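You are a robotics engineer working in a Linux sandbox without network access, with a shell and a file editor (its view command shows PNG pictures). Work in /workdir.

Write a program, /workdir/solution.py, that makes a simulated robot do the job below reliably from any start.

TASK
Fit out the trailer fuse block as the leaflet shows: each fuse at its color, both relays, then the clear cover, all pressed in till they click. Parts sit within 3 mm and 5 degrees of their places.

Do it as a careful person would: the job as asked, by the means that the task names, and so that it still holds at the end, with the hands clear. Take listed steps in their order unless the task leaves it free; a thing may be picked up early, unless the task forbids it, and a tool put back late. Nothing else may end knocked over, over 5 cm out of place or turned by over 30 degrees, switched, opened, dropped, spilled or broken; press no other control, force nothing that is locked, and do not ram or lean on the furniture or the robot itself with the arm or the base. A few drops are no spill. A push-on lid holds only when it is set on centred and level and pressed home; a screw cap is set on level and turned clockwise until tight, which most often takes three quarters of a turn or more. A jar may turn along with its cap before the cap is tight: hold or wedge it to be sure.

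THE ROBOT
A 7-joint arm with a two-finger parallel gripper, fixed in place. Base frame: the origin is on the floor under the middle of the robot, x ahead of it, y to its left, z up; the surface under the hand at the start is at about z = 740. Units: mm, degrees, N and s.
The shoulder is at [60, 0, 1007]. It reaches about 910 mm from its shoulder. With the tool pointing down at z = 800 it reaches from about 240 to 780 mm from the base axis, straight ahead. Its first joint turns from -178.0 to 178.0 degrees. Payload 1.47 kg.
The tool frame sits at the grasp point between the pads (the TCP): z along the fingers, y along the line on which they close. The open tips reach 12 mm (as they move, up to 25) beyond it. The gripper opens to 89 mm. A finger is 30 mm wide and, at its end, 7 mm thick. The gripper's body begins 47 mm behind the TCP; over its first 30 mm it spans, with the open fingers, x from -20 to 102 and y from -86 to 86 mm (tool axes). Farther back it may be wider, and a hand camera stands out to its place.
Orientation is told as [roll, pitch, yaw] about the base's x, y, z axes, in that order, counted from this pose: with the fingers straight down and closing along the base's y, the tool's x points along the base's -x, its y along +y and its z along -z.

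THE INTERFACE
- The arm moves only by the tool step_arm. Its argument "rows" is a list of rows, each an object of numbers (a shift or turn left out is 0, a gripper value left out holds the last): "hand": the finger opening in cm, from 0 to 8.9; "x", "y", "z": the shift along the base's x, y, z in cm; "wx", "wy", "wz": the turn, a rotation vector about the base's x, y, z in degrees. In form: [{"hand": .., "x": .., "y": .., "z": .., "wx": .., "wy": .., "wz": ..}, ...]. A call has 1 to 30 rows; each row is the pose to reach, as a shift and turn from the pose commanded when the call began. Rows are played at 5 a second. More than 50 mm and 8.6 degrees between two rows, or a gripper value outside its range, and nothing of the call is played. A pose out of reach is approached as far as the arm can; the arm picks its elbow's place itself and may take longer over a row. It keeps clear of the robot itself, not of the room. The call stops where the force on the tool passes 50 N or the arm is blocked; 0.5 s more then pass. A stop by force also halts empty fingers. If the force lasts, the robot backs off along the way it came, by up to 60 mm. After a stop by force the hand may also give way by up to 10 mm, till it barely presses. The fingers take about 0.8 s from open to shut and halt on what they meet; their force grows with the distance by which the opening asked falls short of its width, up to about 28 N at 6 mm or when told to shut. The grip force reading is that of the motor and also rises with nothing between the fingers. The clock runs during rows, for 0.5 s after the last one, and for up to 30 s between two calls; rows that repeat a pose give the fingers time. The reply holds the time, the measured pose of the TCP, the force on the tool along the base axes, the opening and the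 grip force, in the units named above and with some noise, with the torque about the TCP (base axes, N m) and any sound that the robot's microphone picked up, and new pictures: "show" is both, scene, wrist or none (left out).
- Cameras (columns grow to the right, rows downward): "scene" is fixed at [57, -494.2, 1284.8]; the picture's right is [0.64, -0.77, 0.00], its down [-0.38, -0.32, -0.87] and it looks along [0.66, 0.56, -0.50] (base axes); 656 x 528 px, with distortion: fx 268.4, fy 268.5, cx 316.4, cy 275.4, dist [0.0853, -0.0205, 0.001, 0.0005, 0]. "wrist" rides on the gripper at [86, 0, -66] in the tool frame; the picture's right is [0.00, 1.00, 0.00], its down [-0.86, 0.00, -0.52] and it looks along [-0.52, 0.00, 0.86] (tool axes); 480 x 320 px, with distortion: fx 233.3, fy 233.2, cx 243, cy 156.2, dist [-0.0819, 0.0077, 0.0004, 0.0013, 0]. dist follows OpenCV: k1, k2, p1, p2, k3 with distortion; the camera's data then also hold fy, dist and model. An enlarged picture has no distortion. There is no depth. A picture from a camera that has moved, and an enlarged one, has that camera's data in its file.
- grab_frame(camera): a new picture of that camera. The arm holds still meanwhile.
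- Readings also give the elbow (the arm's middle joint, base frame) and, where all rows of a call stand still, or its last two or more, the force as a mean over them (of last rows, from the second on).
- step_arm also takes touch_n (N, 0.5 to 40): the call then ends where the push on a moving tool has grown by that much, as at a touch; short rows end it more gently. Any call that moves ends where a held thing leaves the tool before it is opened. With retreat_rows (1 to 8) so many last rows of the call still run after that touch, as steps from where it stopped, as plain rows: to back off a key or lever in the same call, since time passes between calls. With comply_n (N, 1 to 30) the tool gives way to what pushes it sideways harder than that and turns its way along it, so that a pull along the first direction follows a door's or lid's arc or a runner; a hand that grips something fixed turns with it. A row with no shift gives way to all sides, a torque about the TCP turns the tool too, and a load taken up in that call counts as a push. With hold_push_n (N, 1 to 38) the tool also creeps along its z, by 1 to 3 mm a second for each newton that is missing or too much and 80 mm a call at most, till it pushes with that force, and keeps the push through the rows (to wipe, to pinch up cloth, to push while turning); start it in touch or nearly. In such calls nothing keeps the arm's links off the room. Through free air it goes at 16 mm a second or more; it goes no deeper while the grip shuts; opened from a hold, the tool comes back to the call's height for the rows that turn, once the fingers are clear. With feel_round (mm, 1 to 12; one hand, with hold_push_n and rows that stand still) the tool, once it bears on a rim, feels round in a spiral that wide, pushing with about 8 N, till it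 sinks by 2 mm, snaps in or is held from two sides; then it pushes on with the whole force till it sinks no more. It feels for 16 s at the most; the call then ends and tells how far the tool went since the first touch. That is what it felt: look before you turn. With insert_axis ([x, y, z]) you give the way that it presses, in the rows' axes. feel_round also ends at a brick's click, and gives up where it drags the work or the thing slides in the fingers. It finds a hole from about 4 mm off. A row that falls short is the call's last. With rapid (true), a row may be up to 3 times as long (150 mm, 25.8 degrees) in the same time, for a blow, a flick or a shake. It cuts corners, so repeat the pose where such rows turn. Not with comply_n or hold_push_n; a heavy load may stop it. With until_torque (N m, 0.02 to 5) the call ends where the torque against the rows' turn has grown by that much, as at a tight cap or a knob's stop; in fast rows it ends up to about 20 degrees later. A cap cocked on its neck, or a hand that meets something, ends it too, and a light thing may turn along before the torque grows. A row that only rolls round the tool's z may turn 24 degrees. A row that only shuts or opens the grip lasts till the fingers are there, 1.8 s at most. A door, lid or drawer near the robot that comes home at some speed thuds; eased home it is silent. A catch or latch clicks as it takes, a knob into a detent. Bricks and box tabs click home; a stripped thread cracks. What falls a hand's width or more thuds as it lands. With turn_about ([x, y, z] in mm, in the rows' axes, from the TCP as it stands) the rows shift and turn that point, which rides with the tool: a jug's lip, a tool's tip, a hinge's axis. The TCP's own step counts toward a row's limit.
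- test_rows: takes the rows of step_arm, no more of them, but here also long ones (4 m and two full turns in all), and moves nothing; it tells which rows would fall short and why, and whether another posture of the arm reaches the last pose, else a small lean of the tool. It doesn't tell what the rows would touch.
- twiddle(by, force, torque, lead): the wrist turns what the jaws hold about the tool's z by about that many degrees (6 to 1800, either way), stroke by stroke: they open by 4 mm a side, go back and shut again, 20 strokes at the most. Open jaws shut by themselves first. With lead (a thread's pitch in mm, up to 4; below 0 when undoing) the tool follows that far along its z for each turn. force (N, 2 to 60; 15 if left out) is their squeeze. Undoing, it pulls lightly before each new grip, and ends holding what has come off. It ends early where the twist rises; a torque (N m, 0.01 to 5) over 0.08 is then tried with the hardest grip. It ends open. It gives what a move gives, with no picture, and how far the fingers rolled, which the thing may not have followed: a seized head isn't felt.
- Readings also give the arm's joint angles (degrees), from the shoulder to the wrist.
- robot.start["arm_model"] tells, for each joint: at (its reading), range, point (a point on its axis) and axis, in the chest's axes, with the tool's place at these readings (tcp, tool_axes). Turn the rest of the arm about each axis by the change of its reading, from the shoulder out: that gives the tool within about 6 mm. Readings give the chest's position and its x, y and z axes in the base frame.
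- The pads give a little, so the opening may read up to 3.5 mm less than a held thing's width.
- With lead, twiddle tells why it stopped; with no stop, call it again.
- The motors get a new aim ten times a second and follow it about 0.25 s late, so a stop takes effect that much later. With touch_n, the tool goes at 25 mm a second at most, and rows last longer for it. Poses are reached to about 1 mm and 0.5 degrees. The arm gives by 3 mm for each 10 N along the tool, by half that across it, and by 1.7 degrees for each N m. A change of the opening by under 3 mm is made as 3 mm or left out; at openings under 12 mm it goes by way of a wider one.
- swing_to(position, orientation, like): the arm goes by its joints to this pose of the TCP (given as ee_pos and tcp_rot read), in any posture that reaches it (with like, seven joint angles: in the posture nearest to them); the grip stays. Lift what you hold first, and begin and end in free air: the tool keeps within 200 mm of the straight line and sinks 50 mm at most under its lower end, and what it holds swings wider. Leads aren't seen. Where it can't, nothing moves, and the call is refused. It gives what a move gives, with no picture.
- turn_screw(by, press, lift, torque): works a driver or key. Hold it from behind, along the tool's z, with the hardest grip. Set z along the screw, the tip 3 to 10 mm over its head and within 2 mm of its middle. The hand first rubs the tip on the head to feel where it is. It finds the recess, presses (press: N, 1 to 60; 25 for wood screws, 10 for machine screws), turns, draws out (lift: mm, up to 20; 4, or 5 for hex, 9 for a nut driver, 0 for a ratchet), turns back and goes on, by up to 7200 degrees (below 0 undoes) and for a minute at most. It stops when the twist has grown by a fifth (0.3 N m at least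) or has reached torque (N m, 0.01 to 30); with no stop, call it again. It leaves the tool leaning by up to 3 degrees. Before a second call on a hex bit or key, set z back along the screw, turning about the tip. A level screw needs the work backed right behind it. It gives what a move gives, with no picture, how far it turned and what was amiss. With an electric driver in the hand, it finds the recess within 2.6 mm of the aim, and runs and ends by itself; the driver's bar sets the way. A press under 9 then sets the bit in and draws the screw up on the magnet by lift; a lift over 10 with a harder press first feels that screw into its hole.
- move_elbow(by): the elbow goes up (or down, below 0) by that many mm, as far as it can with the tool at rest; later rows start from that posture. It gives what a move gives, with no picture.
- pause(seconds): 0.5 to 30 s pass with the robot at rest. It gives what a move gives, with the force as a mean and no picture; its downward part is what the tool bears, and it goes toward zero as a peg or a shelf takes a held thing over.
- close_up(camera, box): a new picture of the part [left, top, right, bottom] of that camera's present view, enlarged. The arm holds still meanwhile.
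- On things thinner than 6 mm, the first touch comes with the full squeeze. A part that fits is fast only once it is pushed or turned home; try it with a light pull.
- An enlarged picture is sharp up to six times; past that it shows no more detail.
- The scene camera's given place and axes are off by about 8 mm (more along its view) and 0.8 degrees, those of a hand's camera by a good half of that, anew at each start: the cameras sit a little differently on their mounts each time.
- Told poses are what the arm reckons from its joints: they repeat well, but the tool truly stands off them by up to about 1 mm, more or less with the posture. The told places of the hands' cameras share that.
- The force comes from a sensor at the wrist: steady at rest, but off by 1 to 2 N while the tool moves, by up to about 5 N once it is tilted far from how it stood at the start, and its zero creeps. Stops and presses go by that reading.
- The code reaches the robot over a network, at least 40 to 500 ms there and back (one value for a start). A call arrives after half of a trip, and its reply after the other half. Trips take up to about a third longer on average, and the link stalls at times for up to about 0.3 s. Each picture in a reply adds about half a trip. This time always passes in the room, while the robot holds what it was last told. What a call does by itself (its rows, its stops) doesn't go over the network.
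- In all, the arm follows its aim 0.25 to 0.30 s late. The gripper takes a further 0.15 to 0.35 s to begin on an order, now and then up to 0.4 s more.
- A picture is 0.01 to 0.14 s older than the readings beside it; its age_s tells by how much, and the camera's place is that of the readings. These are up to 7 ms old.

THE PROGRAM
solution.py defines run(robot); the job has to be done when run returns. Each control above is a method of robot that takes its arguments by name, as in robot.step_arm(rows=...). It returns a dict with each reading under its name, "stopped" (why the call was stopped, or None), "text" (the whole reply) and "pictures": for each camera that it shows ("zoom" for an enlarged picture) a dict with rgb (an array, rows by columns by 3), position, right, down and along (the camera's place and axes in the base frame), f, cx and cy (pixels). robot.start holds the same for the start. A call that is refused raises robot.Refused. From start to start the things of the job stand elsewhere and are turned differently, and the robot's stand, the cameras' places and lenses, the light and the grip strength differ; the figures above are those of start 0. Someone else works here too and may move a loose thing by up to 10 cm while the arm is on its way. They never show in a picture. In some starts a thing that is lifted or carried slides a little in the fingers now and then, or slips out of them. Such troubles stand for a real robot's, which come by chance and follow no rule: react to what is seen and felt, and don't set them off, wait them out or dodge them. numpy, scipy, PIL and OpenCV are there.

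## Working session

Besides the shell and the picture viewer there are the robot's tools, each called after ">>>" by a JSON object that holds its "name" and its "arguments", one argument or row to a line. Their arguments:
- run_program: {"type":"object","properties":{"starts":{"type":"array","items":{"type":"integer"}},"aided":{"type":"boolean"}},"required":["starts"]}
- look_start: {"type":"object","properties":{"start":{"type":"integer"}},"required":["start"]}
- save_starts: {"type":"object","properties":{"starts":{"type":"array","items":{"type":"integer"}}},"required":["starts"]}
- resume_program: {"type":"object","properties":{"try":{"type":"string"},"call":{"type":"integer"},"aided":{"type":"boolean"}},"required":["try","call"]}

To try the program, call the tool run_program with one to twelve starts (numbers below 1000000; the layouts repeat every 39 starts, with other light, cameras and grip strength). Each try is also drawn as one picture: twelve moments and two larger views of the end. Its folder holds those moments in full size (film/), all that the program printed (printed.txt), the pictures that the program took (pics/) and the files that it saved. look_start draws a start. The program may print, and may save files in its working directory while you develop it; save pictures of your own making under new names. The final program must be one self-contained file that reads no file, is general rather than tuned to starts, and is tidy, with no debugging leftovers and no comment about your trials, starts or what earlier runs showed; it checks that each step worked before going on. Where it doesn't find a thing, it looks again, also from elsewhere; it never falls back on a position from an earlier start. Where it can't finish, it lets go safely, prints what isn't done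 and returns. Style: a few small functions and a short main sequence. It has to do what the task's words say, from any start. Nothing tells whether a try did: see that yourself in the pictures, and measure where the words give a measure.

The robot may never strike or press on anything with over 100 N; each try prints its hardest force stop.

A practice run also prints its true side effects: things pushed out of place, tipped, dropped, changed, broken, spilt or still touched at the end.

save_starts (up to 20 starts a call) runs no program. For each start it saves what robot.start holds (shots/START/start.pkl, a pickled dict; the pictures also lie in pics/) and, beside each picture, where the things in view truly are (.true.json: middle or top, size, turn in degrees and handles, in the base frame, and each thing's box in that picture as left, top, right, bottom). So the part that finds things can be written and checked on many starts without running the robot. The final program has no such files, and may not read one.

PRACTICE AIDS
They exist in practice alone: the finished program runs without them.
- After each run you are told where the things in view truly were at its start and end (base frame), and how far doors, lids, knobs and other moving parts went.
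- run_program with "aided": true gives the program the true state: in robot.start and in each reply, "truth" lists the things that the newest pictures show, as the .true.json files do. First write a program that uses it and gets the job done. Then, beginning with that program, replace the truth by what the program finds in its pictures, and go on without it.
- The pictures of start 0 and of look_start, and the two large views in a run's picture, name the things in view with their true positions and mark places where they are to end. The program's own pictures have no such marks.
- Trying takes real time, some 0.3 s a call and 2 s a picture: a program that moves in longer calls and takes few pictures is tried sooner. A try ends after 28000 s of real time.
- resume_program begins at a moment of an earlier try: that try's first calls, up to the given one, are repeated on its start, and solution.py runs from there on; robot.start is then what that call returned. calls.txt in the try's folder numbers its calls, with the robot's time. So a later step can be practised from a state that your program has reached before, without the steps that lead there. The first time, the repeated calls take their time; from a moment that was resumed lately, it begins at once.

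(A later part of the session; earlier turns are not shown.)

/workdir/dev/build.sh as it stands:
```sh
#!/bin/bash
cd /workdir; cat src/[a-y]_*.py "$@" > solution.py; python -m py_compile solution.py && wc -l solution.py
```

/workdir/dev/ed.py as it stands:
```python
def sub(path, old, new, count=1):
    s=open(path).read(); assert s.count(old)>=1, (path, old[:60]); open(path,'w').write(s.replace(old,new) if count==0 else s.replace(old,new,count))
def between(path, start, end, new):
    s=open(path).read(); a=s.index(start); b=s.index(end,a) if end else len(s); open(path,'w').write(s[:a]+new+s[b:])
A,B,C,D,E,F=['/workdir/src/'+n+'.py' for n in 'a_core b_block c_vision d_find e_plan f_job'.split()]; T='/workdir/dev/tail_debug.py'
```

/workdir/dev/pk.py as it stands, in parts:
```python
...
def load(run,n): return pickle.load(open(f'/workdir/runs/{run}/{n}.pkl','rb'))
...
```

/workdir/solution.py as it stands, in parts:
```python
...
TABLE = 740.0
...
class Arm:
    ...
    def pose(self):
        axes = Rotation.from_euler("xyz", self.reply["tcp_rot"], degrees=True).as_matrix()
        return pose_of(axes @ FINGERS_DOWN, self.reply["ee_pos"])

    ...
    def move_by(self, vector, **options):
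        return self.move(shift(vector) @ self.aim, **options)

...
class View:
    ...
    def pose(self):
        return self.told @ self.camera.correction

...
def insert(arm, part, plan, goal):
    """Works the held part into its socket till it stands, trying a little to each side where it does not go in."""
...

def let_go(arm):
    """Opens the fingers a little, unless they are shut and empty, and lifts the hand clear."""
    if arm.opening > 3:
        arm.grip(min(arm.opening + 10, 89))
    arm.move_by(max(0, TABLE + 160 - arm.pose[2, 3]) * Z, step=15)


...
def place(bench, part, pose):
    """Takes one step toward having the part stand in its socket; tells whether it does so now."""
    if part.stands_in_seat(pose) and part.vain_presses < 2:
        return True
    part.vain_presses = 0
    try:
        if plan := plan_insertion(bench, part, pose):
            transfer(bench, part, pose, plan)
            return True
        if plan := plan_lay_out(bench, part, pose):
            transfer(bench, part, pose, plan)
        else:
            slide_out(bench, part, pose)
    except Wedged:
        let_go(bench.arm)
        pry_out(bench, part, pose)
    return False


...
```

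View /workdir/dev/ends.png

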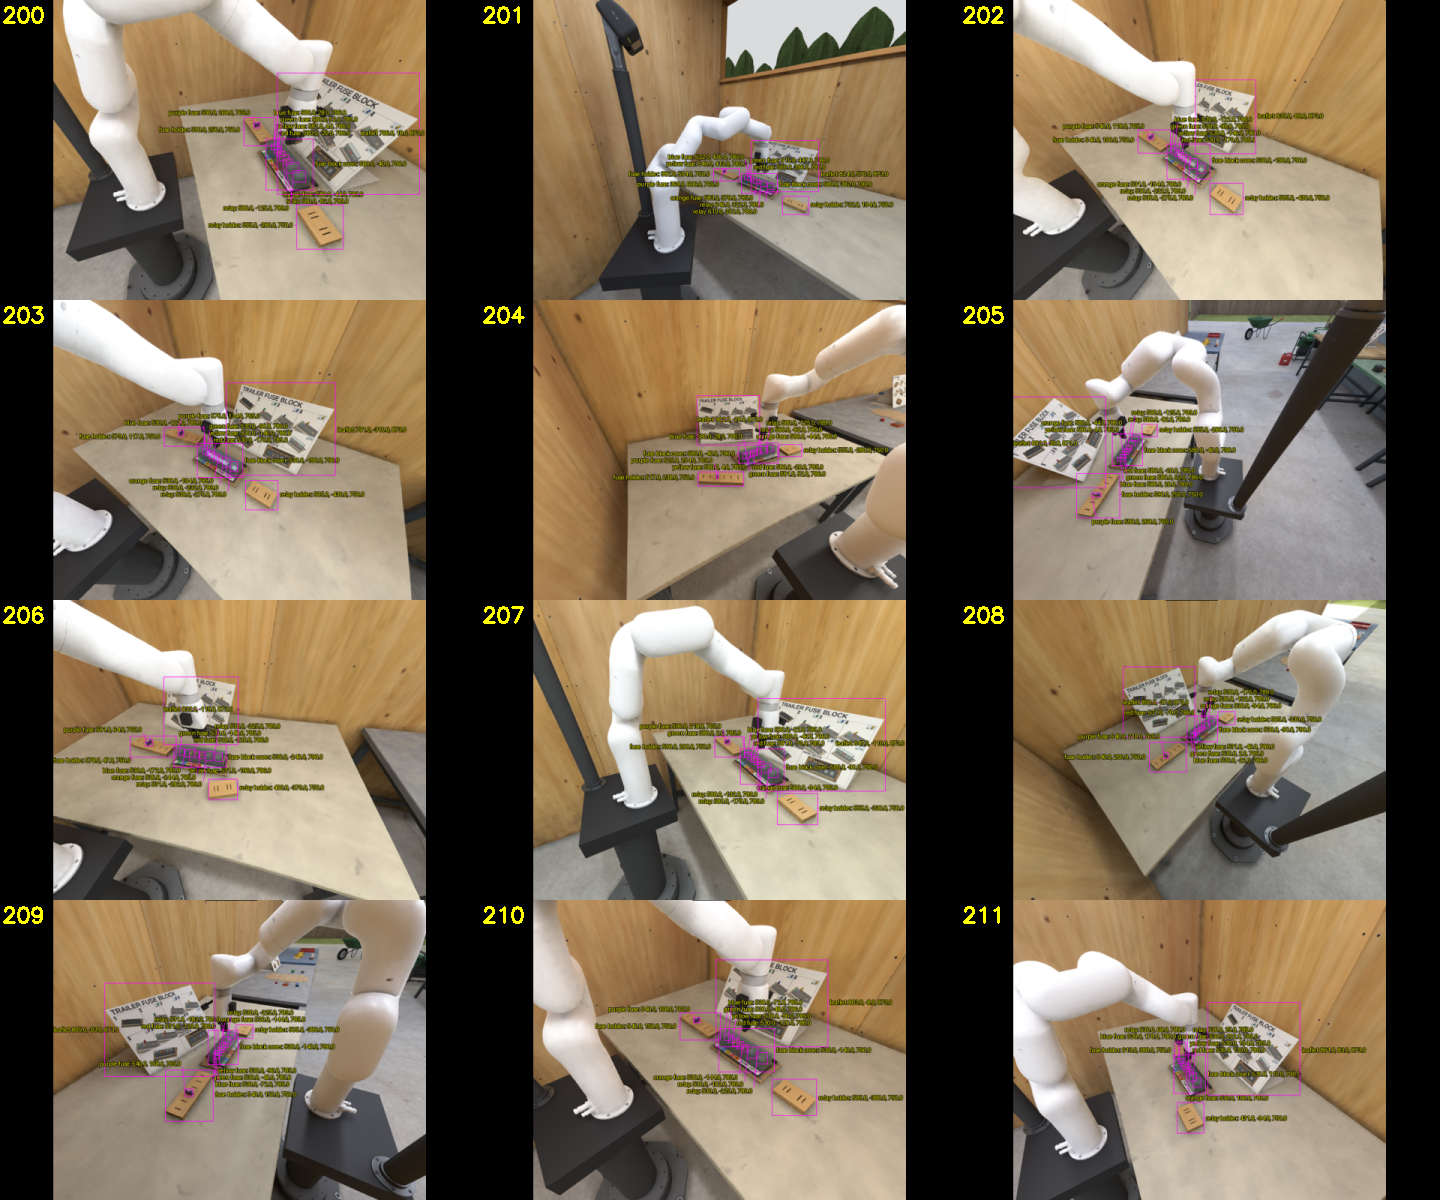

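View /workdir/runs/056_start206/film.png

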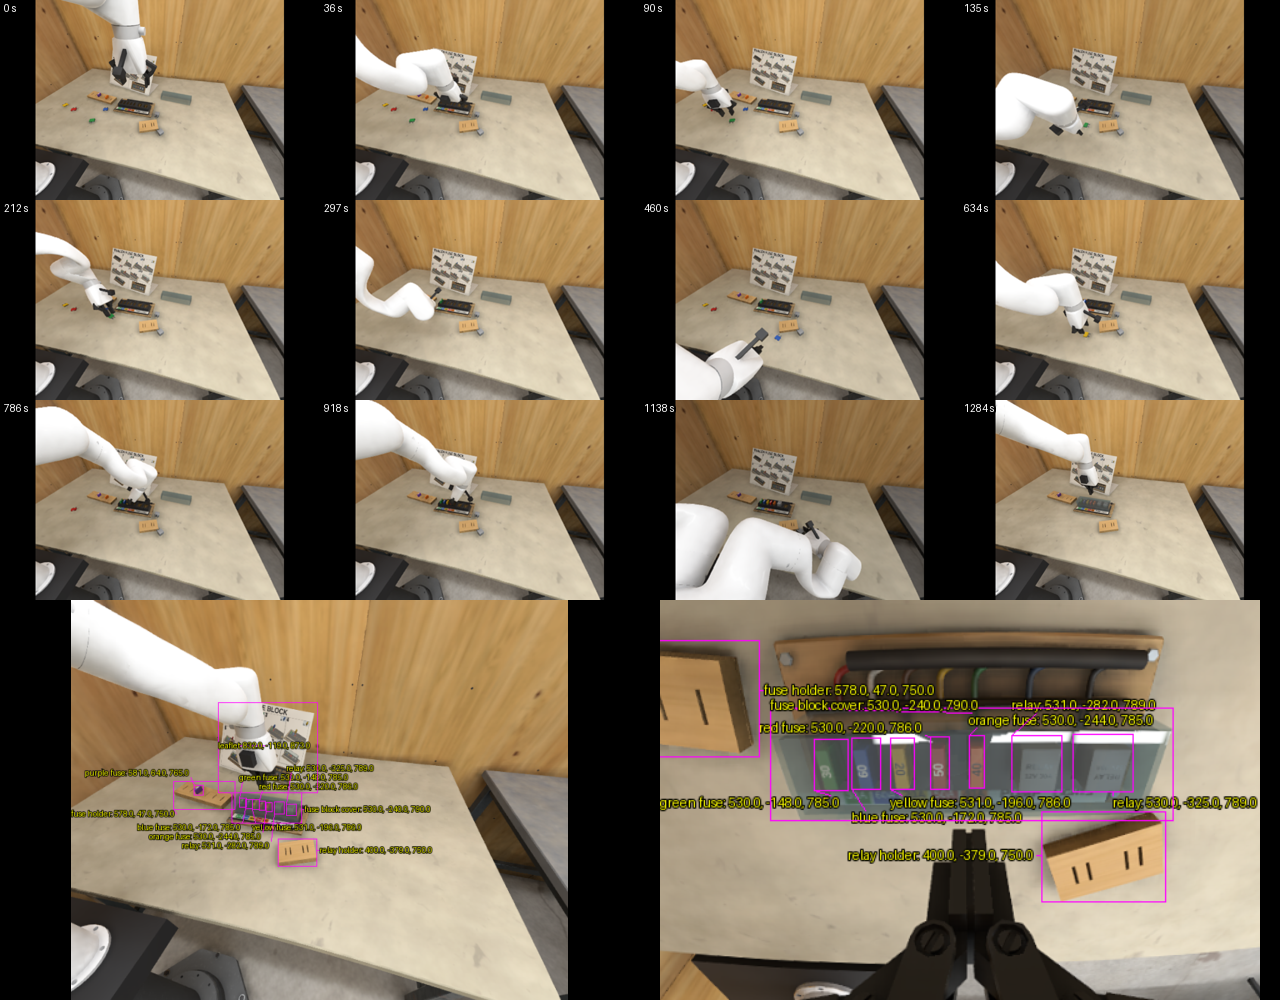

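```bash
cd /workdir; python - <<'EOF'
import sys; sys.path.insert(0,'/workdir/dev')
from ed import *
sub(F,'''def let_go(arm):
    """Opens the fingers a little, unless they are shut and empty, and lifts the hand clear."""''','''def let_go(arm, height=160):
    """Opens the fingers a little, unless they are shut and empty, and lifts the hand to `height` over the table."""''')
sub(F,'''    arm.move_by(max(0, TABLE + 160 - arm.pose[2, 3]) * Z, step=15)''','''    arm.move_by(max(0, TABLE + height - arm.pose[2, 3]) * Z, step=15)''')
sub(F,'''    let_go(bench.arm)
    print("Not done: "''','''    let_go(bench.arm, 260)
    print("Not done: "''')
EOF
awk 'length>120 {print FILENAME": "FNR": "length}' src/*.py; dev/build.sh; diff solution.py dev/solution_056.py; cp solution.py dev/solution_057.py
```

```text
1457 solution.py
1394,1395c1394,1395
< def let_go(arm, height=160):
<     """Opens the fingers a little, unless they are shut and empty, and lifts the hand to `height` over the table."""
---
> def let_go(arm):
>     """Opens the fingers a little, unless they are shut and empty, and lifts the hand clear."""
1398c1398
<     arm.move_by(max(0, TABLE + height - arm.pose[2, 3]) * Z, step=15)
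---
>     arm.move_by(max(0, TABLE + 160 - arm.pose[2, 3]) * Z, step=15)
1456c1456
<     let_go(bench.arm, 260)
---
>     let_go(bench.arm)
```

>>> {"name": "run_program", "arguments": {
  "starts": [212,213,214,215,216,217,218,219,220,221,222,223]
}}

```text
start 212: the program ran to its end; ended at 908 s after 546 calls; force stops 0; side effects: none; picture: runs/057_start212/film.png
truly, at the start (base frame, mm): red fuse middle [527.0, 473.0, 744.0], turned -98.0 degrees; yellow fuse middle [483.0, 350.0, 744.0], turned 127.0 degrees; green fuse middle [640.0, 282.0, 765.0], turned -90.0 degrees; orange fuse middle [750.0, 227.0, 744.0], turned -31.0 degrees; blue fuse middle [460.0, 104.0, 744.0], turned 105.0 degrees; relay middle [505.0, -76.0, 752.0], turned -6.0 degrees; relay middle [634.0, -338.0, 752.0], turned 168.0 degrees; fuse block cover middle [762.0, -200.0, 765.0], turned 83.0 degrees; purple fuse middle [640.0, 317.0, 765.0], turned -90.0 degrees; fuse holder middle [640.0, 300.0, 750.0], turned -90.0 degrees
truly, at the end (base frame, mm): red fuse middle [630.0, 30.0, 786.0], turned -90.0 degrees; yellow fuse middle [630.0, 54.0, 786.0], turned -90.0 degrees; green fuse middle [630.0, 102.0, 785.0], turned -90.0 degrees; orange fuse middle [631.0, 6.0, 786.0], turned -90.0 degrees; blue fuse middle [631.0, 78.0, 786.0], turned -90.0 degrees; relay middle [630.0, -75.0, 789.0], turned -90.0 degrees; relay middle [629.0, -32.0, 789.0], turned -90.0 degrees; fuse block cover middle [630.0, 10.0, 790.0], turned 90.0 degrees; relay holder middle [605.0, -230.0, 750.0], turned -90.0 degrees; leaflet middle [950.0, -94.0, 873.0], turned -93.0 degrees; fuse holder middle [640.0, 300.0, 750.0], turned -90.0 degrees; purple fuse middle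 [640.0, 318.0, 765.0], turned -90.0 degrees
orange fuse: the fingers stand 0 mm apart
The fuse block is fitted out.

start 213: the program ran to its end; ended at 1286 s after 647 calls; force stops 4, the hardest at 50 N; side effects: none; picture: runs/057_start213/film.png
truly, at the start (base frame, mm): red fuse middle [559.0, 135.0, 765.0], turned 90.0 degrees; yellow fuse middle [688.0, 40.0, 744.0], turned -94.0 degrees; green fuse middle [458.0, -31.0, 744.0], turned -160.0 degrees; orange fuse middle [661.0, -59.0, 744.0], turned 163.0 degrees; blue fuse middle [400.0, -172.0, 744.0], turned -144.0 degrees; relay middle [452.0, -348.0, 752.0], turned -27.0 degrees; relay middle [395.0, -435.0, 752.0], turned -144.0 degrees; fuse block cover middle [655.0, -516.0, 765.0], turned -83.0 degrees
truly, at the end (base frame, mm): red fuse middle [580.0, -220.0, 786.0], turned -90.0 degrees; yellow fuse middle [580.0, -196.0, 786.0], turned -90.0 degrees; green fuse middle [580.0, -148.0, 786.0], turned -90.0 degrees; orange fuse middle [580.0, -244.0, 786.0], turned -90.0 degrees; blue fuse middle [581.0, -172.0, 786.0], turned -90.0 degrees; relay middle [581.0, -282.0, 789.0], turned 90.0 degrees; relay middle [580.0, -325.0, 789.0], turned -90.0 degrees; fuse block cover middle [580.0, -240.0, 790.0], turned -90.0 degrees; purple fuse middle [395.0, -303.0, 765.0], turned -115.0 degrees; leaflet middle [841.0, -263.0, 873.0], turned -83.0 degrees; fuse holder middle [387.0, -318.0, 750.0], turned -116.0 degrees; relay holder middle [555.0, -480.0, 750.0], turned -90.0 degrees
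blue fuse: it is no longer where it was
The fuse block is fitted out.

start 214: the program ran to its end; ended at 981 s after 565 calls; force stops 5, the hardest at 50 N; side effects: none; picture: runs/057_start214/film.png
truly, at the start (base frame, mm): red fuse middle [109.0, 646.0, 744.0], turned -148.0 degrees; yellow fuse middle [171.0, 579.0, 744.0], turned -156.0 degrees; green fuse middle [216.0, 542.0, 744.0], turned 164.0 degrees; orange fuse middle [289.0, 573.0, 744.0], turned 93.0 degrees; blue fuse middle [306.0, 457.0, 744.0], turned 50.0 degrees; relay middle [405.0, 332.0, 752.0], turned -26.0 degrees; relay middle [562.0, 213.0, 752.0], turned -16.0 degrees; fuse block cover middle [801.0, 285.0, 765.0], turned -32.0 degrees
truly, at the end (base frame, mm): red fuse middle [495.0, 467.0, 786.0], turned -45.0 degrees; yellow fuse middle [478.0, 484.0, 786.0], turned -45.0 degrees; green fuse middle [444.0, 518.0, 786.0], turned 135.0 degrees; orange fuse middle [512.0, 450.0, 786.0], turned -45.0 degrees; blue fuse middle [461.0, 501.0, 785.0], turned -45.0 degrees; relay middle [569.0, 393.0, 789.0], turned -45.0 degrees; relay middle [539.0, 423.0, 789.0], turned -45.0 degrees; fuse block cover middle [509.0, 453.0, 790.0], turned -45.0 degrees; leaflet middle [788.0, 570.0, 873.0], turned -39.0 degrees; relay holder middle [661.0, 265.0, 750.0], turned -45.0 degrees; fuse holder middle [311.0, 665.0, 750.0], turned -45.0 degrees; purple fuse middle [299.0, 677.0, 765.0], turned -45.0 degrees
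The fuse block is fitted out.

start 215: the program ran to its end; ended at 858 s after 518 calls; force stops 1, the hardest at 50 N; side effects: none; picture: runs/057_start215/film.png
truly, at the start (base frame, mm): red fuse middle [457.0, 109.0, 744.0], turned -17.0 degrees; yellow fuse middle [360.0, -51.0, 744.0], turned 177.0 degrees; green fuse middle [524.0, 55.0, 744.0], turned 15.0 degrees; orange fuse middle [584.0, -50.0, 744.0], turned -128.0 degrees; blue fuse middle [301.0, -65.0, 744.0], turned -96.0 degrees; relay middle [450.0, -393.0, 752.0], turned -127.0 degrees; relay middle [316.0, -422.0, 752.0], turned 97.0 degrees; fuse block cover middle [650.0, -483.0, 765.0], turned 89.0 degrees; relay holder middle [505.0, -480.0, 750.0], turned -90.0 degrees
truly, at the end (base frame, mm): red fuse middle [530.0, -220.0, 786.0], turned -90.0 degrees; yellow fuse middle [531.0, -196.0, 785.0], turned -90.0 degrees; green fuse middle [530.0, -148.0, 785.0], turned -90.0 degrees; orange fuse middle [530.0, -244.0, 785.0], turned -90.0 degrees; blue fuse middle [530.0, -172.0, 785.0], turned -90.0 degrees; relay middle [530.0, -282.0, 789.0], turned -90.0 degrees; relay middle [530.0, -325.0, 789.0], turned -90.0 degrees; fuse block cover middle [530.0, -240.0, 790.0], turned 90.0 degrees; relay holder middle [505.0, -480.0, 750.0], turned -90.0 degrees; leaflet middle [850.0, -241.0, 873.0], turned -93.0 degrees; fuse holder middle [627.0, 79.0, 750.0], turned -94.0 degrees; purple fuse middle [628.0, 97.0, 765.0], turned -94.0 degrees
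The fuse block is fitted out.

start 216: the program ran to its end; ended at 1133 s after 618 calls; force stops 1, the hardest at 50 N; side effects: none; picture: runs/057_start216/film.png
truly, at the start (base frame, mm): red fuse middle [701.0, 257.0, 744.0], turned -71.0 degrees; yellow fuse middle [642.0, 216.0, 744.0], turned 39.0 degrees; green fuse middle [401.0, 171.0, 744.0], turned -46.0 degrees; orange fuse middle [658.0, 119.0, 744.0], turned -75.0 degrees; blue fuse middle [376.0, 92.0, 744.0], turned -165.0 degrees; relay middle [401.0, -238.0, 752.0], turned -45.0 degrees; relay middle [536.0, -313.0, 752.0], turned 165.0 degrees; fuse block cover middle [695.0, -387.0, 765.0], turned -118.0 degrees; relay holder middle [433.0, -321.0, 750.0], turned -93.0 degrees; leaflet middle [806.0, -5.0, 873.0], turned -93.0 degrees
truly, at the end (base frame, mm): red fuse middle [530.0, -70.0, 785.0], turned -90.0 degrees; yellow fuse middle [530.0, -46.0, 785.0], turned -90.0 degrees; green fuse middle [530.0, 2.0, 786.0], turned -90.0 degrees; orange fuse middle [530.0, -94.0, 785.0], turned -90.0 degrees; blue fuse middle [530.0, -22.0, 786.0], turned -90.0 degrees; relay middle [530.0, -175.0, 789.0], turned -90.0 degrees; relay middle [531.0, -132.0, 789.0], turned -90.0 degrees; fuse block cover middle [530.0, -90.0, 790.0], turned -90.0 degrees; leaflet middle [806.0, -5.0, 873.0], turned -93.0 degrees; relay holder middle [433.0, -321.0, 750.0], turned -93.0 degrees; fuse holder middle [540.0, 200.0, 750.0], turned -90.0 degrees; purple fuse middle [540.0, 218.0, 765.0], turned -90.0 degrees
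yellow fuse: the fingers stand 0 mm apart
The fuse block is fitted out.

start 217: the program ran to its end; ended at 1025 s after 605 calls; force stops 0; side effects: none; picture: runs/057_start217/film.png
truly, at the start (base frame, mm): red fuse middle [739.0, 216.0, 744.0], turned -7.0 degrees; yellow fuse middle [661.0, 204.0, 744.0], turned -113.0 degrees; green fuse middle [519.0, 140.0, 744.0], turned -102.0 degrees; orange fuse middle [452.0, 108.0, 744.0], turned 52.0 degrees; blue fuse middle [680.0, -11.0, 744.0], turned 61.0 degrees; relay middle [458.0, -308.0, 752.0], turned 105.0 degrees; relay middle [706.0, -322.0, 752.0], turned -80.0 degrees; fuse block cover middle [685.0, -497.0, 765.0], turned -93.0 degrees; purple fuse middle [576.0, 115.0, 765.0], turned -85.0 degrees; fuse holder middle [577.0, 98.0, 750.0], turned -85.0 degrees
truly, at the end (base frame, mm): red fuse middle [580.0, -170.0, 785.0], turned -90.0 degrees; yellow fuse middle [580.0, -146.0, 785.0], turned -90.0 degrees; green fuse middle [580.0, -98.0, 785.0], turned -90.0 degrees; orange fuse middle [580.0, -194.0, 785.0], turned -90.0 degrees; blue fuse middle [580.0, -122.0, 786.0], turned -90.0 degrees; relay middle [580.0, -275.0, 789.0], turned -90.0 degrees; relay middle [580.0, -232.0, 789.0], turned -90.0 degrees; fuse block cover middle [580.0, -190.0, 790.0], turned -90.0 degrees; leaflet middle [860.0, -144.0, 873.0], turned -85.0 degrees; relay holder middle [555.0, -430.0, 750.0], turned -90.0 degrees; fuse holder middle [577.0, 98.0, 750.0], turned -85.0 degrees; purple fuse middle [576.0, 115.0, 765.0], turned -85.0 degrees
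cover: stopped in row 12: the held thing left the tool; the commanded pose is now the measured one
The fuse block is fitted out.

start 218: the program ran to its end; ended at 1452 s after 794 calls; force stops 1, the hardest at 50 N; side effects: none; picture: runs/057_start218/film.png
truly, at the start (base frame, mm): red fuse middle [417.0, 391.0, 744.0], turned -132.0 degrees; yellow fuse middle [598.0, 321.0, 765.0], turned -89.0 degrees; green fuse middle [508.0, 304.0, 744.0], turned 118.0 degrees; orange fuse middle [398.0, 213.0, 744.0], turned -112.0 degrees; blue fuse middle [452.0, 72.0, 744.0], turned 52.0 degrees; relay middle [432.0, -177.0, 752.0], turned -40.0 degrees; relay middle [617.0, -355.0, 752.0], turned -120.0 degrees; fuse block cover middle [729.0, -354.0, 765.0], turned -102.0 degrees; relay holder middle [555.0, -280.0, 750.0], turned -90.0 degrees
truly, at the end (base frame, mm): red fuse middle [580.0, -20.0, 786.0], turned -90.0 degrees; yellow fuse middle [580.0, 4.0, 785.0], turned -90.0 degrees; green fuse middle [580.0, 52.0, 785.0], turned 90.0 degrees; orange fuse middle [580.0, -44.0, 785.0], turned 90.0 degrees; blue fuse middle [581.0, 28.0, 786.0], turned -90.0 degrees; relay middle [580.0, -125.0, 790.0], turned 90.0 degrees; relay middle [580.0, -82.0, 789.0], turned -90.0 degrees; fuse block cover middle [580.0, -40.0, 790.0], turned -90.0 degrees; leaflet middle [845.0, 11.0, 873.0], turned -82.0 degrees; relay holder middle [555.0, -280.0, 750.0], turned -90.0 degrees; fuse holder middle [597.0, 232.0, 750.0], turned -89.0 degrees; purple fuse middle [597.0, 250.0, 765.0], turned -89.0 degrees
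orange fuse: the held thing left the tool; the commanded pose is now the measured one
relay 2: the held thing left the tool; the commanded pose is now the measured one
relay 2: the held thing left the tool; the commanded pose is now the measured one
The fuse block is fitted out.

start 219: the program ran to its end; ended at 920 s after 503 calls; force stops 1, the hardest at 50 N; side effects: none; picture: runs/057_start219/film.png
truly, at the start (base frame, mm): red fuse middle [478.0, 219.0, 744.0], turned 109.0 degrees; yellow fuse middle [462.0, 157.0, 744.0], turned 116.0 degrees; green fuse middle [469.0, 29.0, 744.0], turned 163.0 degrees; orange fuse middle [449.0, -37.0, 744.0], turned 81.0 degrees; blue fuse middle [524.0, -32.0, 744.0], turned -108.0 degrees; relay middle [559.0, -348.0, 752.0], turned -163.0 degrees; relay middle [455.0, -453.0, 752.0], turned -166.0 degrees; fuse block cover middle [675.0, -475.0, 765.0], turned 88.0 degrees; relay holder middle [555.0, -430.0, 750.0], turned -90.0 degrees
truly, at the end (base frame, mm): red fuse middle [581.0, -170.0, 786.0], turned -90.0 degrees; yellow fuse middle [580.0, -146.0, 786.0], turned -90.0 degrees; green fuse middle [580.0, -98.0, 786.0], turned 90.0 degrees; orange fuse middle [581.0, -194.0, 786.0], turned -90.0 degrees; blue fuse middle [581.0, -122.0, 786.0], turned -90.0 degrees; relay middle [580.0, -232.0, 789.0], turned -90.0 degrees; relay middle [580.0, -275.0, 789.0], turned -90.0 degrees; fuse block cover middle [580.0, -190.0, 790.0], turned 90.0 degrees; relay holder middle [555.0, -430.0, 750.0], turned -90.0 degrees; leaflet middle [877.0, -250.0, 873.0], turned -82.0 degrees; fuse holder middle [590.0, 100.0, 750.0], turned -90.0 degrees; purple fuse middle [590.0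, 118.0, 765.0], turned -90.0 degrees
The fuse block is fitted out.

start 220: the program ran to its end; ended at 873 s after 532 calls; force stops 2, the hardest at 50 N; side effects: none; picture: runs/057_start220/film.png
truly, at the start (base frame, mm): red fuse middle [751.0, 177.0, 744.0], turned 37.0 degrees; yellow fuse middle [650.0, 217.0, 744.0], turned 7.0 degrees; green fuse middle [494.0, 190.0, 744.0], turned 115.0 degrees; orange fuse middle [351.0, -11.0, 744.0], turned -88.0 degrees; blue fuse middle [426.0, -75.0, 744.0], turned 147.0 degrees; relay middle [417.0, -269.0, 752.0], turned 60.0 degrees; relay middle [316.0, -379.0, 752.0], turned 150.0 degrees; fuse block cover middle [577.0, -562.0, 765.0], turned 1.0 degrees; relay holder middle [505.0, -380.0, 750.0], turned -90.0 degrees; leaflet middle [778.0, -176.0, 873.0], turned -105.0 degrees
truly, at the end (base frame, mm): red fuse middle [530.0, -120.0, 786.0], turned -90.0 degrees; yellow fuse middle [530.0, -96.0, 785.0], turned -90.0 degrees; green fuse middle [530.0, -48.0, 786.0], turned 90.0 degrees; orange fuse middle [530.0, -144.0, 786.0], turned -90.0 degrees; blue fuse middle [530.0, -72.0, 785.0], turned -90.0 degrees; relay middle [530.0, -182.0, 789.0], turned -90.0 degrees; relay middle [530.0, -225.0, 789.0], turned -90.0 degrees; fuse block cover middle [530.0, -140.0, 790.0], turned 90.0 degrees; leaflet middle [778.0, -176.0, 873.0], turned -105.0 degrees; relay holder middle [505.0, -380.0, 750.0], turned -90.0 degrees; fuse holder middle [557.0, 180.0, 750.0], turned -94.0 degrees; purple fuse middle [558.0, 197.0, 765.0], turned -94.0 degrees
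green fuse: no free way found
yellow fuse: the fingers stand 0 mm apart
The fuse block is fitted out.

start 221: the program ran to its end; ended at 986 s after 541 calls; force stops 1, the hardest at 50 N; side effects: none; picture: runs/057_start221/film.png
truly, at the start (base frame, mm): red fuse middle [494.0, 411.0, 744.0], turned -20.0 degrees; yellow fuse middle [454.0, 300.0, 744.0], turned -140.0 degrees; green fuse middle [412.0, 109.0, 744.0], turned -47.0 degrees; orange fuse middle [321.0, 81.0, 744.0], turned -41.0 degrees; blue fuse middle [473.0, 192.0, 744.0], turned -2.0 degrees; relay middle [396.0, -209.0, 768.0], turned -98.0 degrees; relay middle [423.0, -374.0, 752.0], turned 67.0 degrees; fuse block cover middle [564.0, -373.0, 765.0], turned -96.0 degrees; relay holder middle [392.0, -234.0, 750.0], turned -98.0 degrees
truly, at the end (base frame, mm): red fuse middle [530.0, -70.0, 785.0], turned -90.0 degrees; yellow fuse middle [530.0, -46.0, 785.0], turned -90.0 degrees; green fuse middle [530.0, 2.0, 785.0], turned -90.0 degrees; orange fuse middle [530.0, -94.0, 786.0], turned -90.0 degrees; blue fuse middle [530.0, -22.0, 785.0], turned -90.0 degrees; relay middle [530.0, -175.0, 789.0], turned -90.0 degrees; relay middle [530.0, -132.0, 789.0], turned 90.0 degrees; fuse block cover middle [530.0, -90.0, 790.0], turned -90.0 degrees; leaflet middle [744.0, 36.0, 873.0], turned -86.0 degrees; relay holder middle [392.0, -235.0, 750.0], turned -98.0 degrees; fuse holder middle [540.0, 200.0, 750.0], turned -90.0 degrees; purple fuse middle [540.0, 218.0, 765.0], turned -90.0 degrees
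orange fuse: stopped in row 7: the held thing left the tool; the commanded pose is now the measured one
The fuse block is fitted out.

start 222: the program ran to its end; ended at 1075 s after 636 calls; force stops 0; side effects: none; picture: runs/057_start222/film.png
truly, at the start (base frame, mm): red fuse middle [653.0, 197.0, 744.0], turned -153.0 degrees; yellow fuse middle [441.0, 163.0, 744.0], turned -118.0 degrees; green fuse middle [413.0, -88.0, 744.0], turned 177.0 degrees; orange fuse middle [484.0, 31.0, 744.0], turned -163.0 degrees; blue fuse middle [626.0, -70.0, 744.0], turned 92.0 degrees; relay middle [379.0, -361.0, 752.0], turned -124.0 degrees; relay middle [505.0, -574.0, 752.0], turned -5.0 degrees; fuse block cover middle [622.0, -552.0, 765.0], turned 106.0 degrees; relay holder middle [505.0, -480.0, 750.0], turned -90.0 degrees
truly, at the end (base frame, mm): red fuse middle [530.0, -220.0, 785.0], turned -90.0 degrees; yellow fuse middle [530.0, -196.0, 785.0], turned -90.0 degrees; green fuse middle [530.0, -148.0, 785.0], turned -90.0 degrees; orange fuse middle [530.0, -244.0, 785.0], turned -90.0 degrees; blue fuse middle [530.0, -172.0, 785.0], turned -90.0 degrees; relay middle [530.0, -325.0, 789.0], turned -90.0 degrees; relay middle [530.0, -282.0, 789.0], turned -90.0 degrees; fuse block cover middle [530.0, -240.0, 790.0], turned 90.0 degrees; leaflet middle [781.0, -181.0, 873.0], turned -88.0 degrees; relay holder middle [505.0, -480.0, 750.0], turned -90.0 degrees; fuse holder middle [540.0, 50.0, 750.0], turned -90.0 degrees; purple fuse middle [540.0, 68.0, 765.0], turned -90.0 degrees
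red fuse: the held thing left the tool; the commanded pose is now the measured one
red fuse: the held thing left the tool; the commanded pose is now the measured one
The fuse block is fitted out.

start 223: the program ran to its end; ended at 1169 s after 607 calls; force stops 0; side effects: none; picture: runs/057_start223/film.png
truly, at the start (base frame, mm): red fuse middle [637.0, 101.0, 744.0], turned 61.0 degrees; yellow fuse middle [471.0, 148.0, 744.0], turned 24.0 degrees; green fuse middle [633.0, 1.0, 744.0], turned 107.0 degrees; orange fuse middle [399.0, -37.0, 744.0], turned -10.0 degrees; blue fuse middle [458.0, -52.0, 744.0], turned -137.0 degrees; relay middle [390.0, -370.0, 752.0], turned 23.0 degrees; relay middle [568.0, -662.0, 752.0], turned -40.0 degrees; fuse block cover middle [670.0, -586.0, 765.0], turned -74.0 degrees; relay holder middle [505.0, -530.0, 750.0], turned -90.0 degrees
truly, at the end (base frame, mm): red fuse middle [531.0, -270.0, 785.0], turned -90.0 degrees; yellow fuse middle [531.0, -246.0, 786.0], turned -90.0 degrees; green fuse middle [531.0, -198.0, 785.0], turned 90.0 degrees; orange fuse middle [530.0, -294.0, 786.0], turned -90.0 degrees; blue fuse middle [530.0, -222.0, 785.0], turned -90.0 degrees; relay middle [531.0, -375.0, 789.0], turned 90.0 degrees; relay middle [530.0, -332.0, 789.0], turned -90.0 degrees; fuse block cover middle [530.0, -290.0, 790.0], turned -90.0 degrees; leaflet middle [807.0, -222.0, 873.0], turned -98.0 degrees; relay holder middle [505.0, -530.0, 750.0], turned -90.0 degrees; fuse holder middle [540.0, 0.0, 750.0], turned -90.0 degrees; purple fuse middle [540.0, 18.0, 765.0], turned -90.0 degrees
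red fuse: the held thing left the tool; the commanded pose is now the measured one
The fuse block is fitted out.
```

View /workdir/runs/057_start213/film.png

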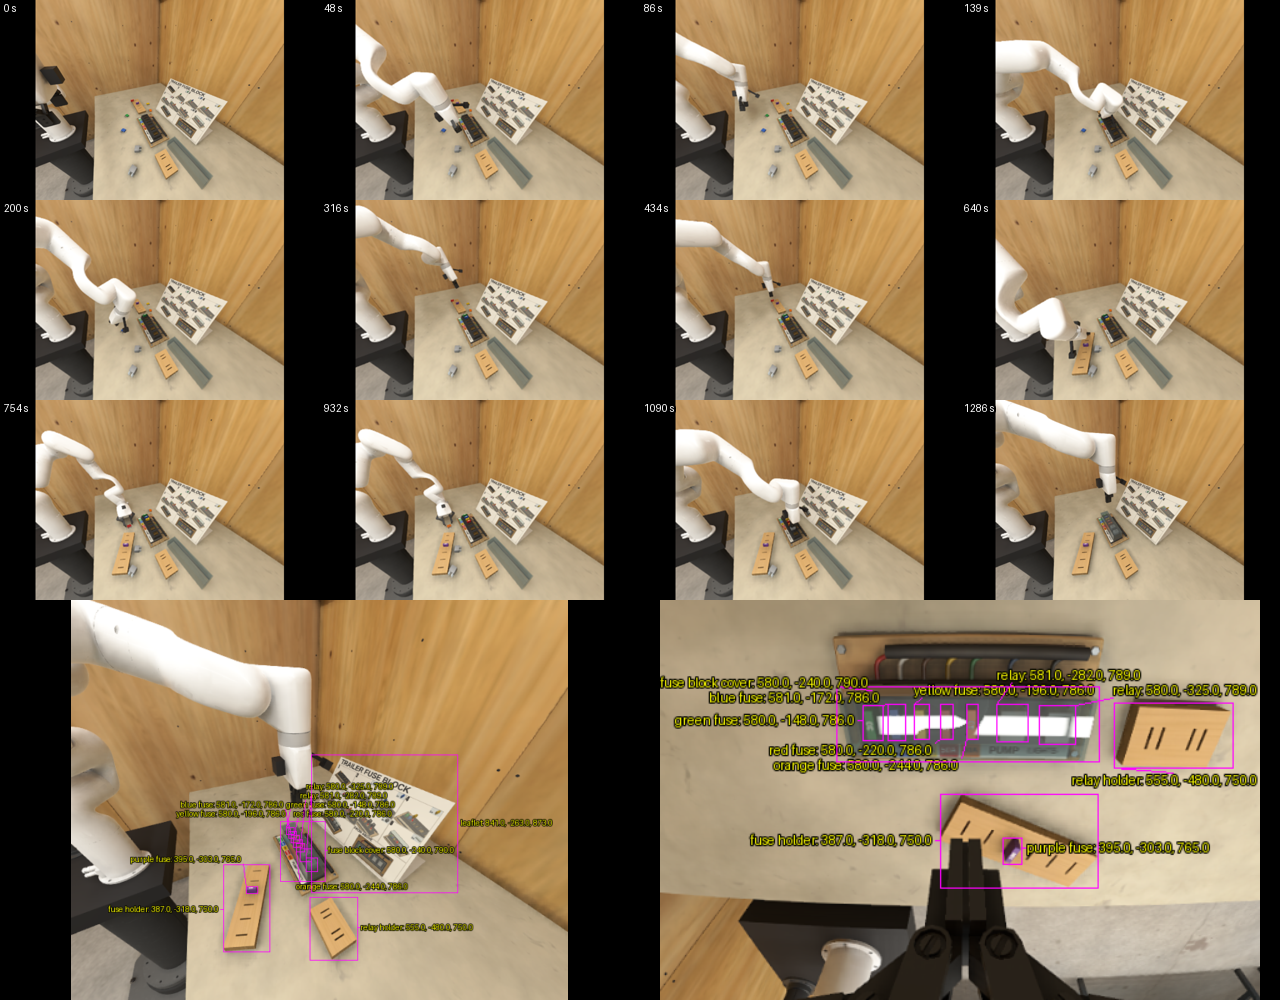

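```bash
cd /workdir; python - <<'EOF'
import json,glob
for f in glob.glob('/workdir/shots/18/pics/*.true.json'):
    for t in json.load(open(f))['things']: print(f[-22:],t['name'],t['centre'],t.get('size'),t.get('tilt'))
EOF
```

```text
cs/000_wrist.true.json red fuse [559.0, 135.0, 765.0] [9.0, 29.0, 34.0] 0
cs/000_wrist.true.json yellow fuse [688.0, 40.0, 744.0] [9.0, 29.0, 34.0] 90
cs/000_wrist.true.json green fuse [458.0, -31.0, 744.0] [9.0, 29.0, 34.0] 90
cs/000_wrist.true.json orange fuse [661.0, -59.0, 744.0] [9.0, 29.0, 34.0] 90
cs/000_wrist.true.json blue fuse [400.0, -172.0, 744.0] [9.0, 29.0, 34.0] 90
cs/000_wrist.true.json relay [452.0, -348.0, 752.0] [24.0, 30.0, 38.0] 90
cs/000_wrist.true.json relay [395.0, -435.0, 752.0] [24.0, 30.0, 38.0] 90
cs/000_wrist.true.json fuse block cover [655.0, -515.0, 765.0] [227.0, 59.0, 51.0] 0
cs/000_wrist.true.json purple fuse [590.0, 68.0, 765.0] [9.0, 29.0, 34.0] 0
cs/000_wrist.true.json fuse holder [590.0, 50.0, 750.0] [220.0, 70.0, 20.0] 0
cs/000_scene.true.json red fuse [559.0, 135.0, 765.0] [9.0, 29.0, 34.0] 0
cs/000_scene.true.json yellow fuse [688.0, 40.0, 744.0] [9.0, 29.0, 34.0] 90
cs/000_scene.true.json green fuse [458.0, -31.0, 744.0] [9.0, 29.0, 34.0] 90
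cs/000_scene.true.json orange fuse [661.0, -59.0, 744.0] [9.0, 29.0, 34.0] 90
cs/000_scene.true.json blue fuse [400.0, -172.0, 744.0] [9.0, 29.0, 34.0] 90
cs/000_scene.true.json relay [452.0, -348.0, 752.0] [24.0, 30.0, 38.0] 90
cs/000_scene.true.json relay [395.0, -435.0, 752.0] [24.0, 30.0, 38.0] 90
cs/000_scene.true.json fuse block cover [655.0, -515.0, 765.0] [227.0, 59.0, 51.0] 0
cs/000_scene.true.json purple fuse [590.0, 68.0, 765.0] [9.0, 29.0, 34.0] 0
cs/000_scene.true.json fuse holder [590.0, 50.0, 750.0] [220.0, 70.0, 20.0] 0
```

```bash
cd /workdir; ls runs/057_start213 runs/057_start213/pics | head -30; head -5 runs/057_start213/calls.txt; awk '{print}' runs/057_start213/calls.txt | sed -n 215,345p | cut -c1-170
```

```text
runs/057_start213:
calls.txt
film
film.png
pics
printed.txt
solution.py

runs/057_start213/pics:
000_scene.json
000_scene.png
000_wrist.json
000_wrist.png
006_zoom.json
006_zoom.png
009_zoom.json
009_zoom.png
013_zoom.json
013_zoom.png
016_zoom.json
016_zoom.png
022_zoom.json
022_zoom.png
027_zoom.json
027_zoom.png
030_zoom.json
030_zoom.png
036_zoom.json
036_zoom.png
041_zoom.json
1 1.6 s swing_to
2 3.3 s swing_to
3 4.8 s swing_to
4 6.1 s step_arm
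5 6.4 s close_up
215 387.9 s swing_to
216 389.4 s swing_to
217 390.6 s swing_to
218 391.8 s swing_to
219 394.7 s step_arm
220 396.8 s step_arm
221 399.6 s step_arm
222 402.2 s step_arm
223 405.1 s step_arm
224 406.5 s step_arm
225 408.7 s swing_to
226 410.1 s swing_to
227 412.1 s step_arm
228 412.4 s close_up
229 412.9 s close_up
230 414.7 s swing_to
231 416.2 s swing_to
232 417.4 s step_arm
233 417.7 s close_up
234 419.7 s swing_to
235 421.5 s swing_to
236 423.2 s swing_to
237 424.4 s step_arm
238 424.7 s close_up
239 432.7 s swing_to
240 434.5 s swing_to
241 436.7 s step_arm
242 437.0 s close_up
243 438.5 s step_arm
244 441.3 s step_arm
245 443.7 s step_arm
246 445.9 s step_arm
247 447.8 s step_arm
248 450.6 s step_arm
249 452.6 s step_arm
250 455.2 s step_arm
251 457.1 s swing_to
252 458.5 s swing_to
253 460.0 s swing_to
254 461.4 s swing_to
255 463.6 s step_arm
256 466.1 s step_arm
257 467.5 s step_arm
258 470.4 s step_arm
259 472.4 s step_arm
260 479.4 s step_arm
261 486.2 s step_arm
262 493.2 s step_arm
263 500.0 s step_arm
264 506.9 s step_arm
265 513.7 s step_arm
266 516.5 s step_arm
267 518.3 s step_arm
268 520.8 s step_arm
269 523.3 s swing_to
270 525.2 s step_arm
271 528.0 s step_arm
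272 530.6 s step_arm
273 532.1 s swing_to
274 533.4 s step_arm
275 533.7 s close_up
276 534.2 s close_up
277 536.1 s swing_to
278 537.3 s step_arm
279 537.6 s close_up
280 540.1 s swing_to
281 542.4 s swing_to
282 544.6 s swing_to
283 545.9 s step_arm
284 546.1 s close_up
285 554.7 s swing_to
286 556.7 s swing_to
287 558.7 s step_arm
288 559.0 s close_up
289 560.5 s step_arm
290 563.4 s step_arm
291 565.8 s step_arm
292 568.0 s step_arm
293 569.9 s step_arm
294 572.6 s step_arm
295 574.6 s step_arm
296 577.0 s step_arm
297 579.1 s swing_to
298 580.8 s swing_to
299 582.2 s swing_to
300 583.4 s swing_to
301 585.7 s step_arm
302 588.1 s step_arm
303 589.5 s step_arm
304 592.3 s step_arm
305 594.5 s step_arm
306 601.4 s step_arm
307 608.2 s step_arm
308 615.0 s step_arm
309 621.9 s step_arm
310 628.8 s step_arm
311 635.6 s step_arm
312 638.4 s step_arm
313 640.2 s step_arm
314 642.7 s step_arm
315 645.2 s swing_to
316 648.8 s step_arm
317 650.6 s step_arm
318 652.7 s step_arm
319 655.5 s step_arm
320 657.4 s swing_to
321 658.7 s step_arm
322 659.0 s close_up
323 659.5 s close_up
324 661.3 s swing_to
325 662.5 s step_arm
326 662.8 s close_up
327 665.3 s swing_to
328 667.6 s swing_to
329 669.9 s swing_to
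330 671.2 s step_arm
331 671.5 s close_up
332 678.1 s swing_to
333 680.6 s swing_to
334 682.2 s step_arm
335 682.5 s close_up
336 684.0 s step_arm
337 687.0 s step_arm
338 689.5 s step_arm
339 691.5 s step_arm
340 694.7 s step_arm
341 697.3 s swing_to
342 699.9 s swing_to
343 702.7 s step_arm
344 705.5 s step_arm
345 707.5 s step_arm
```

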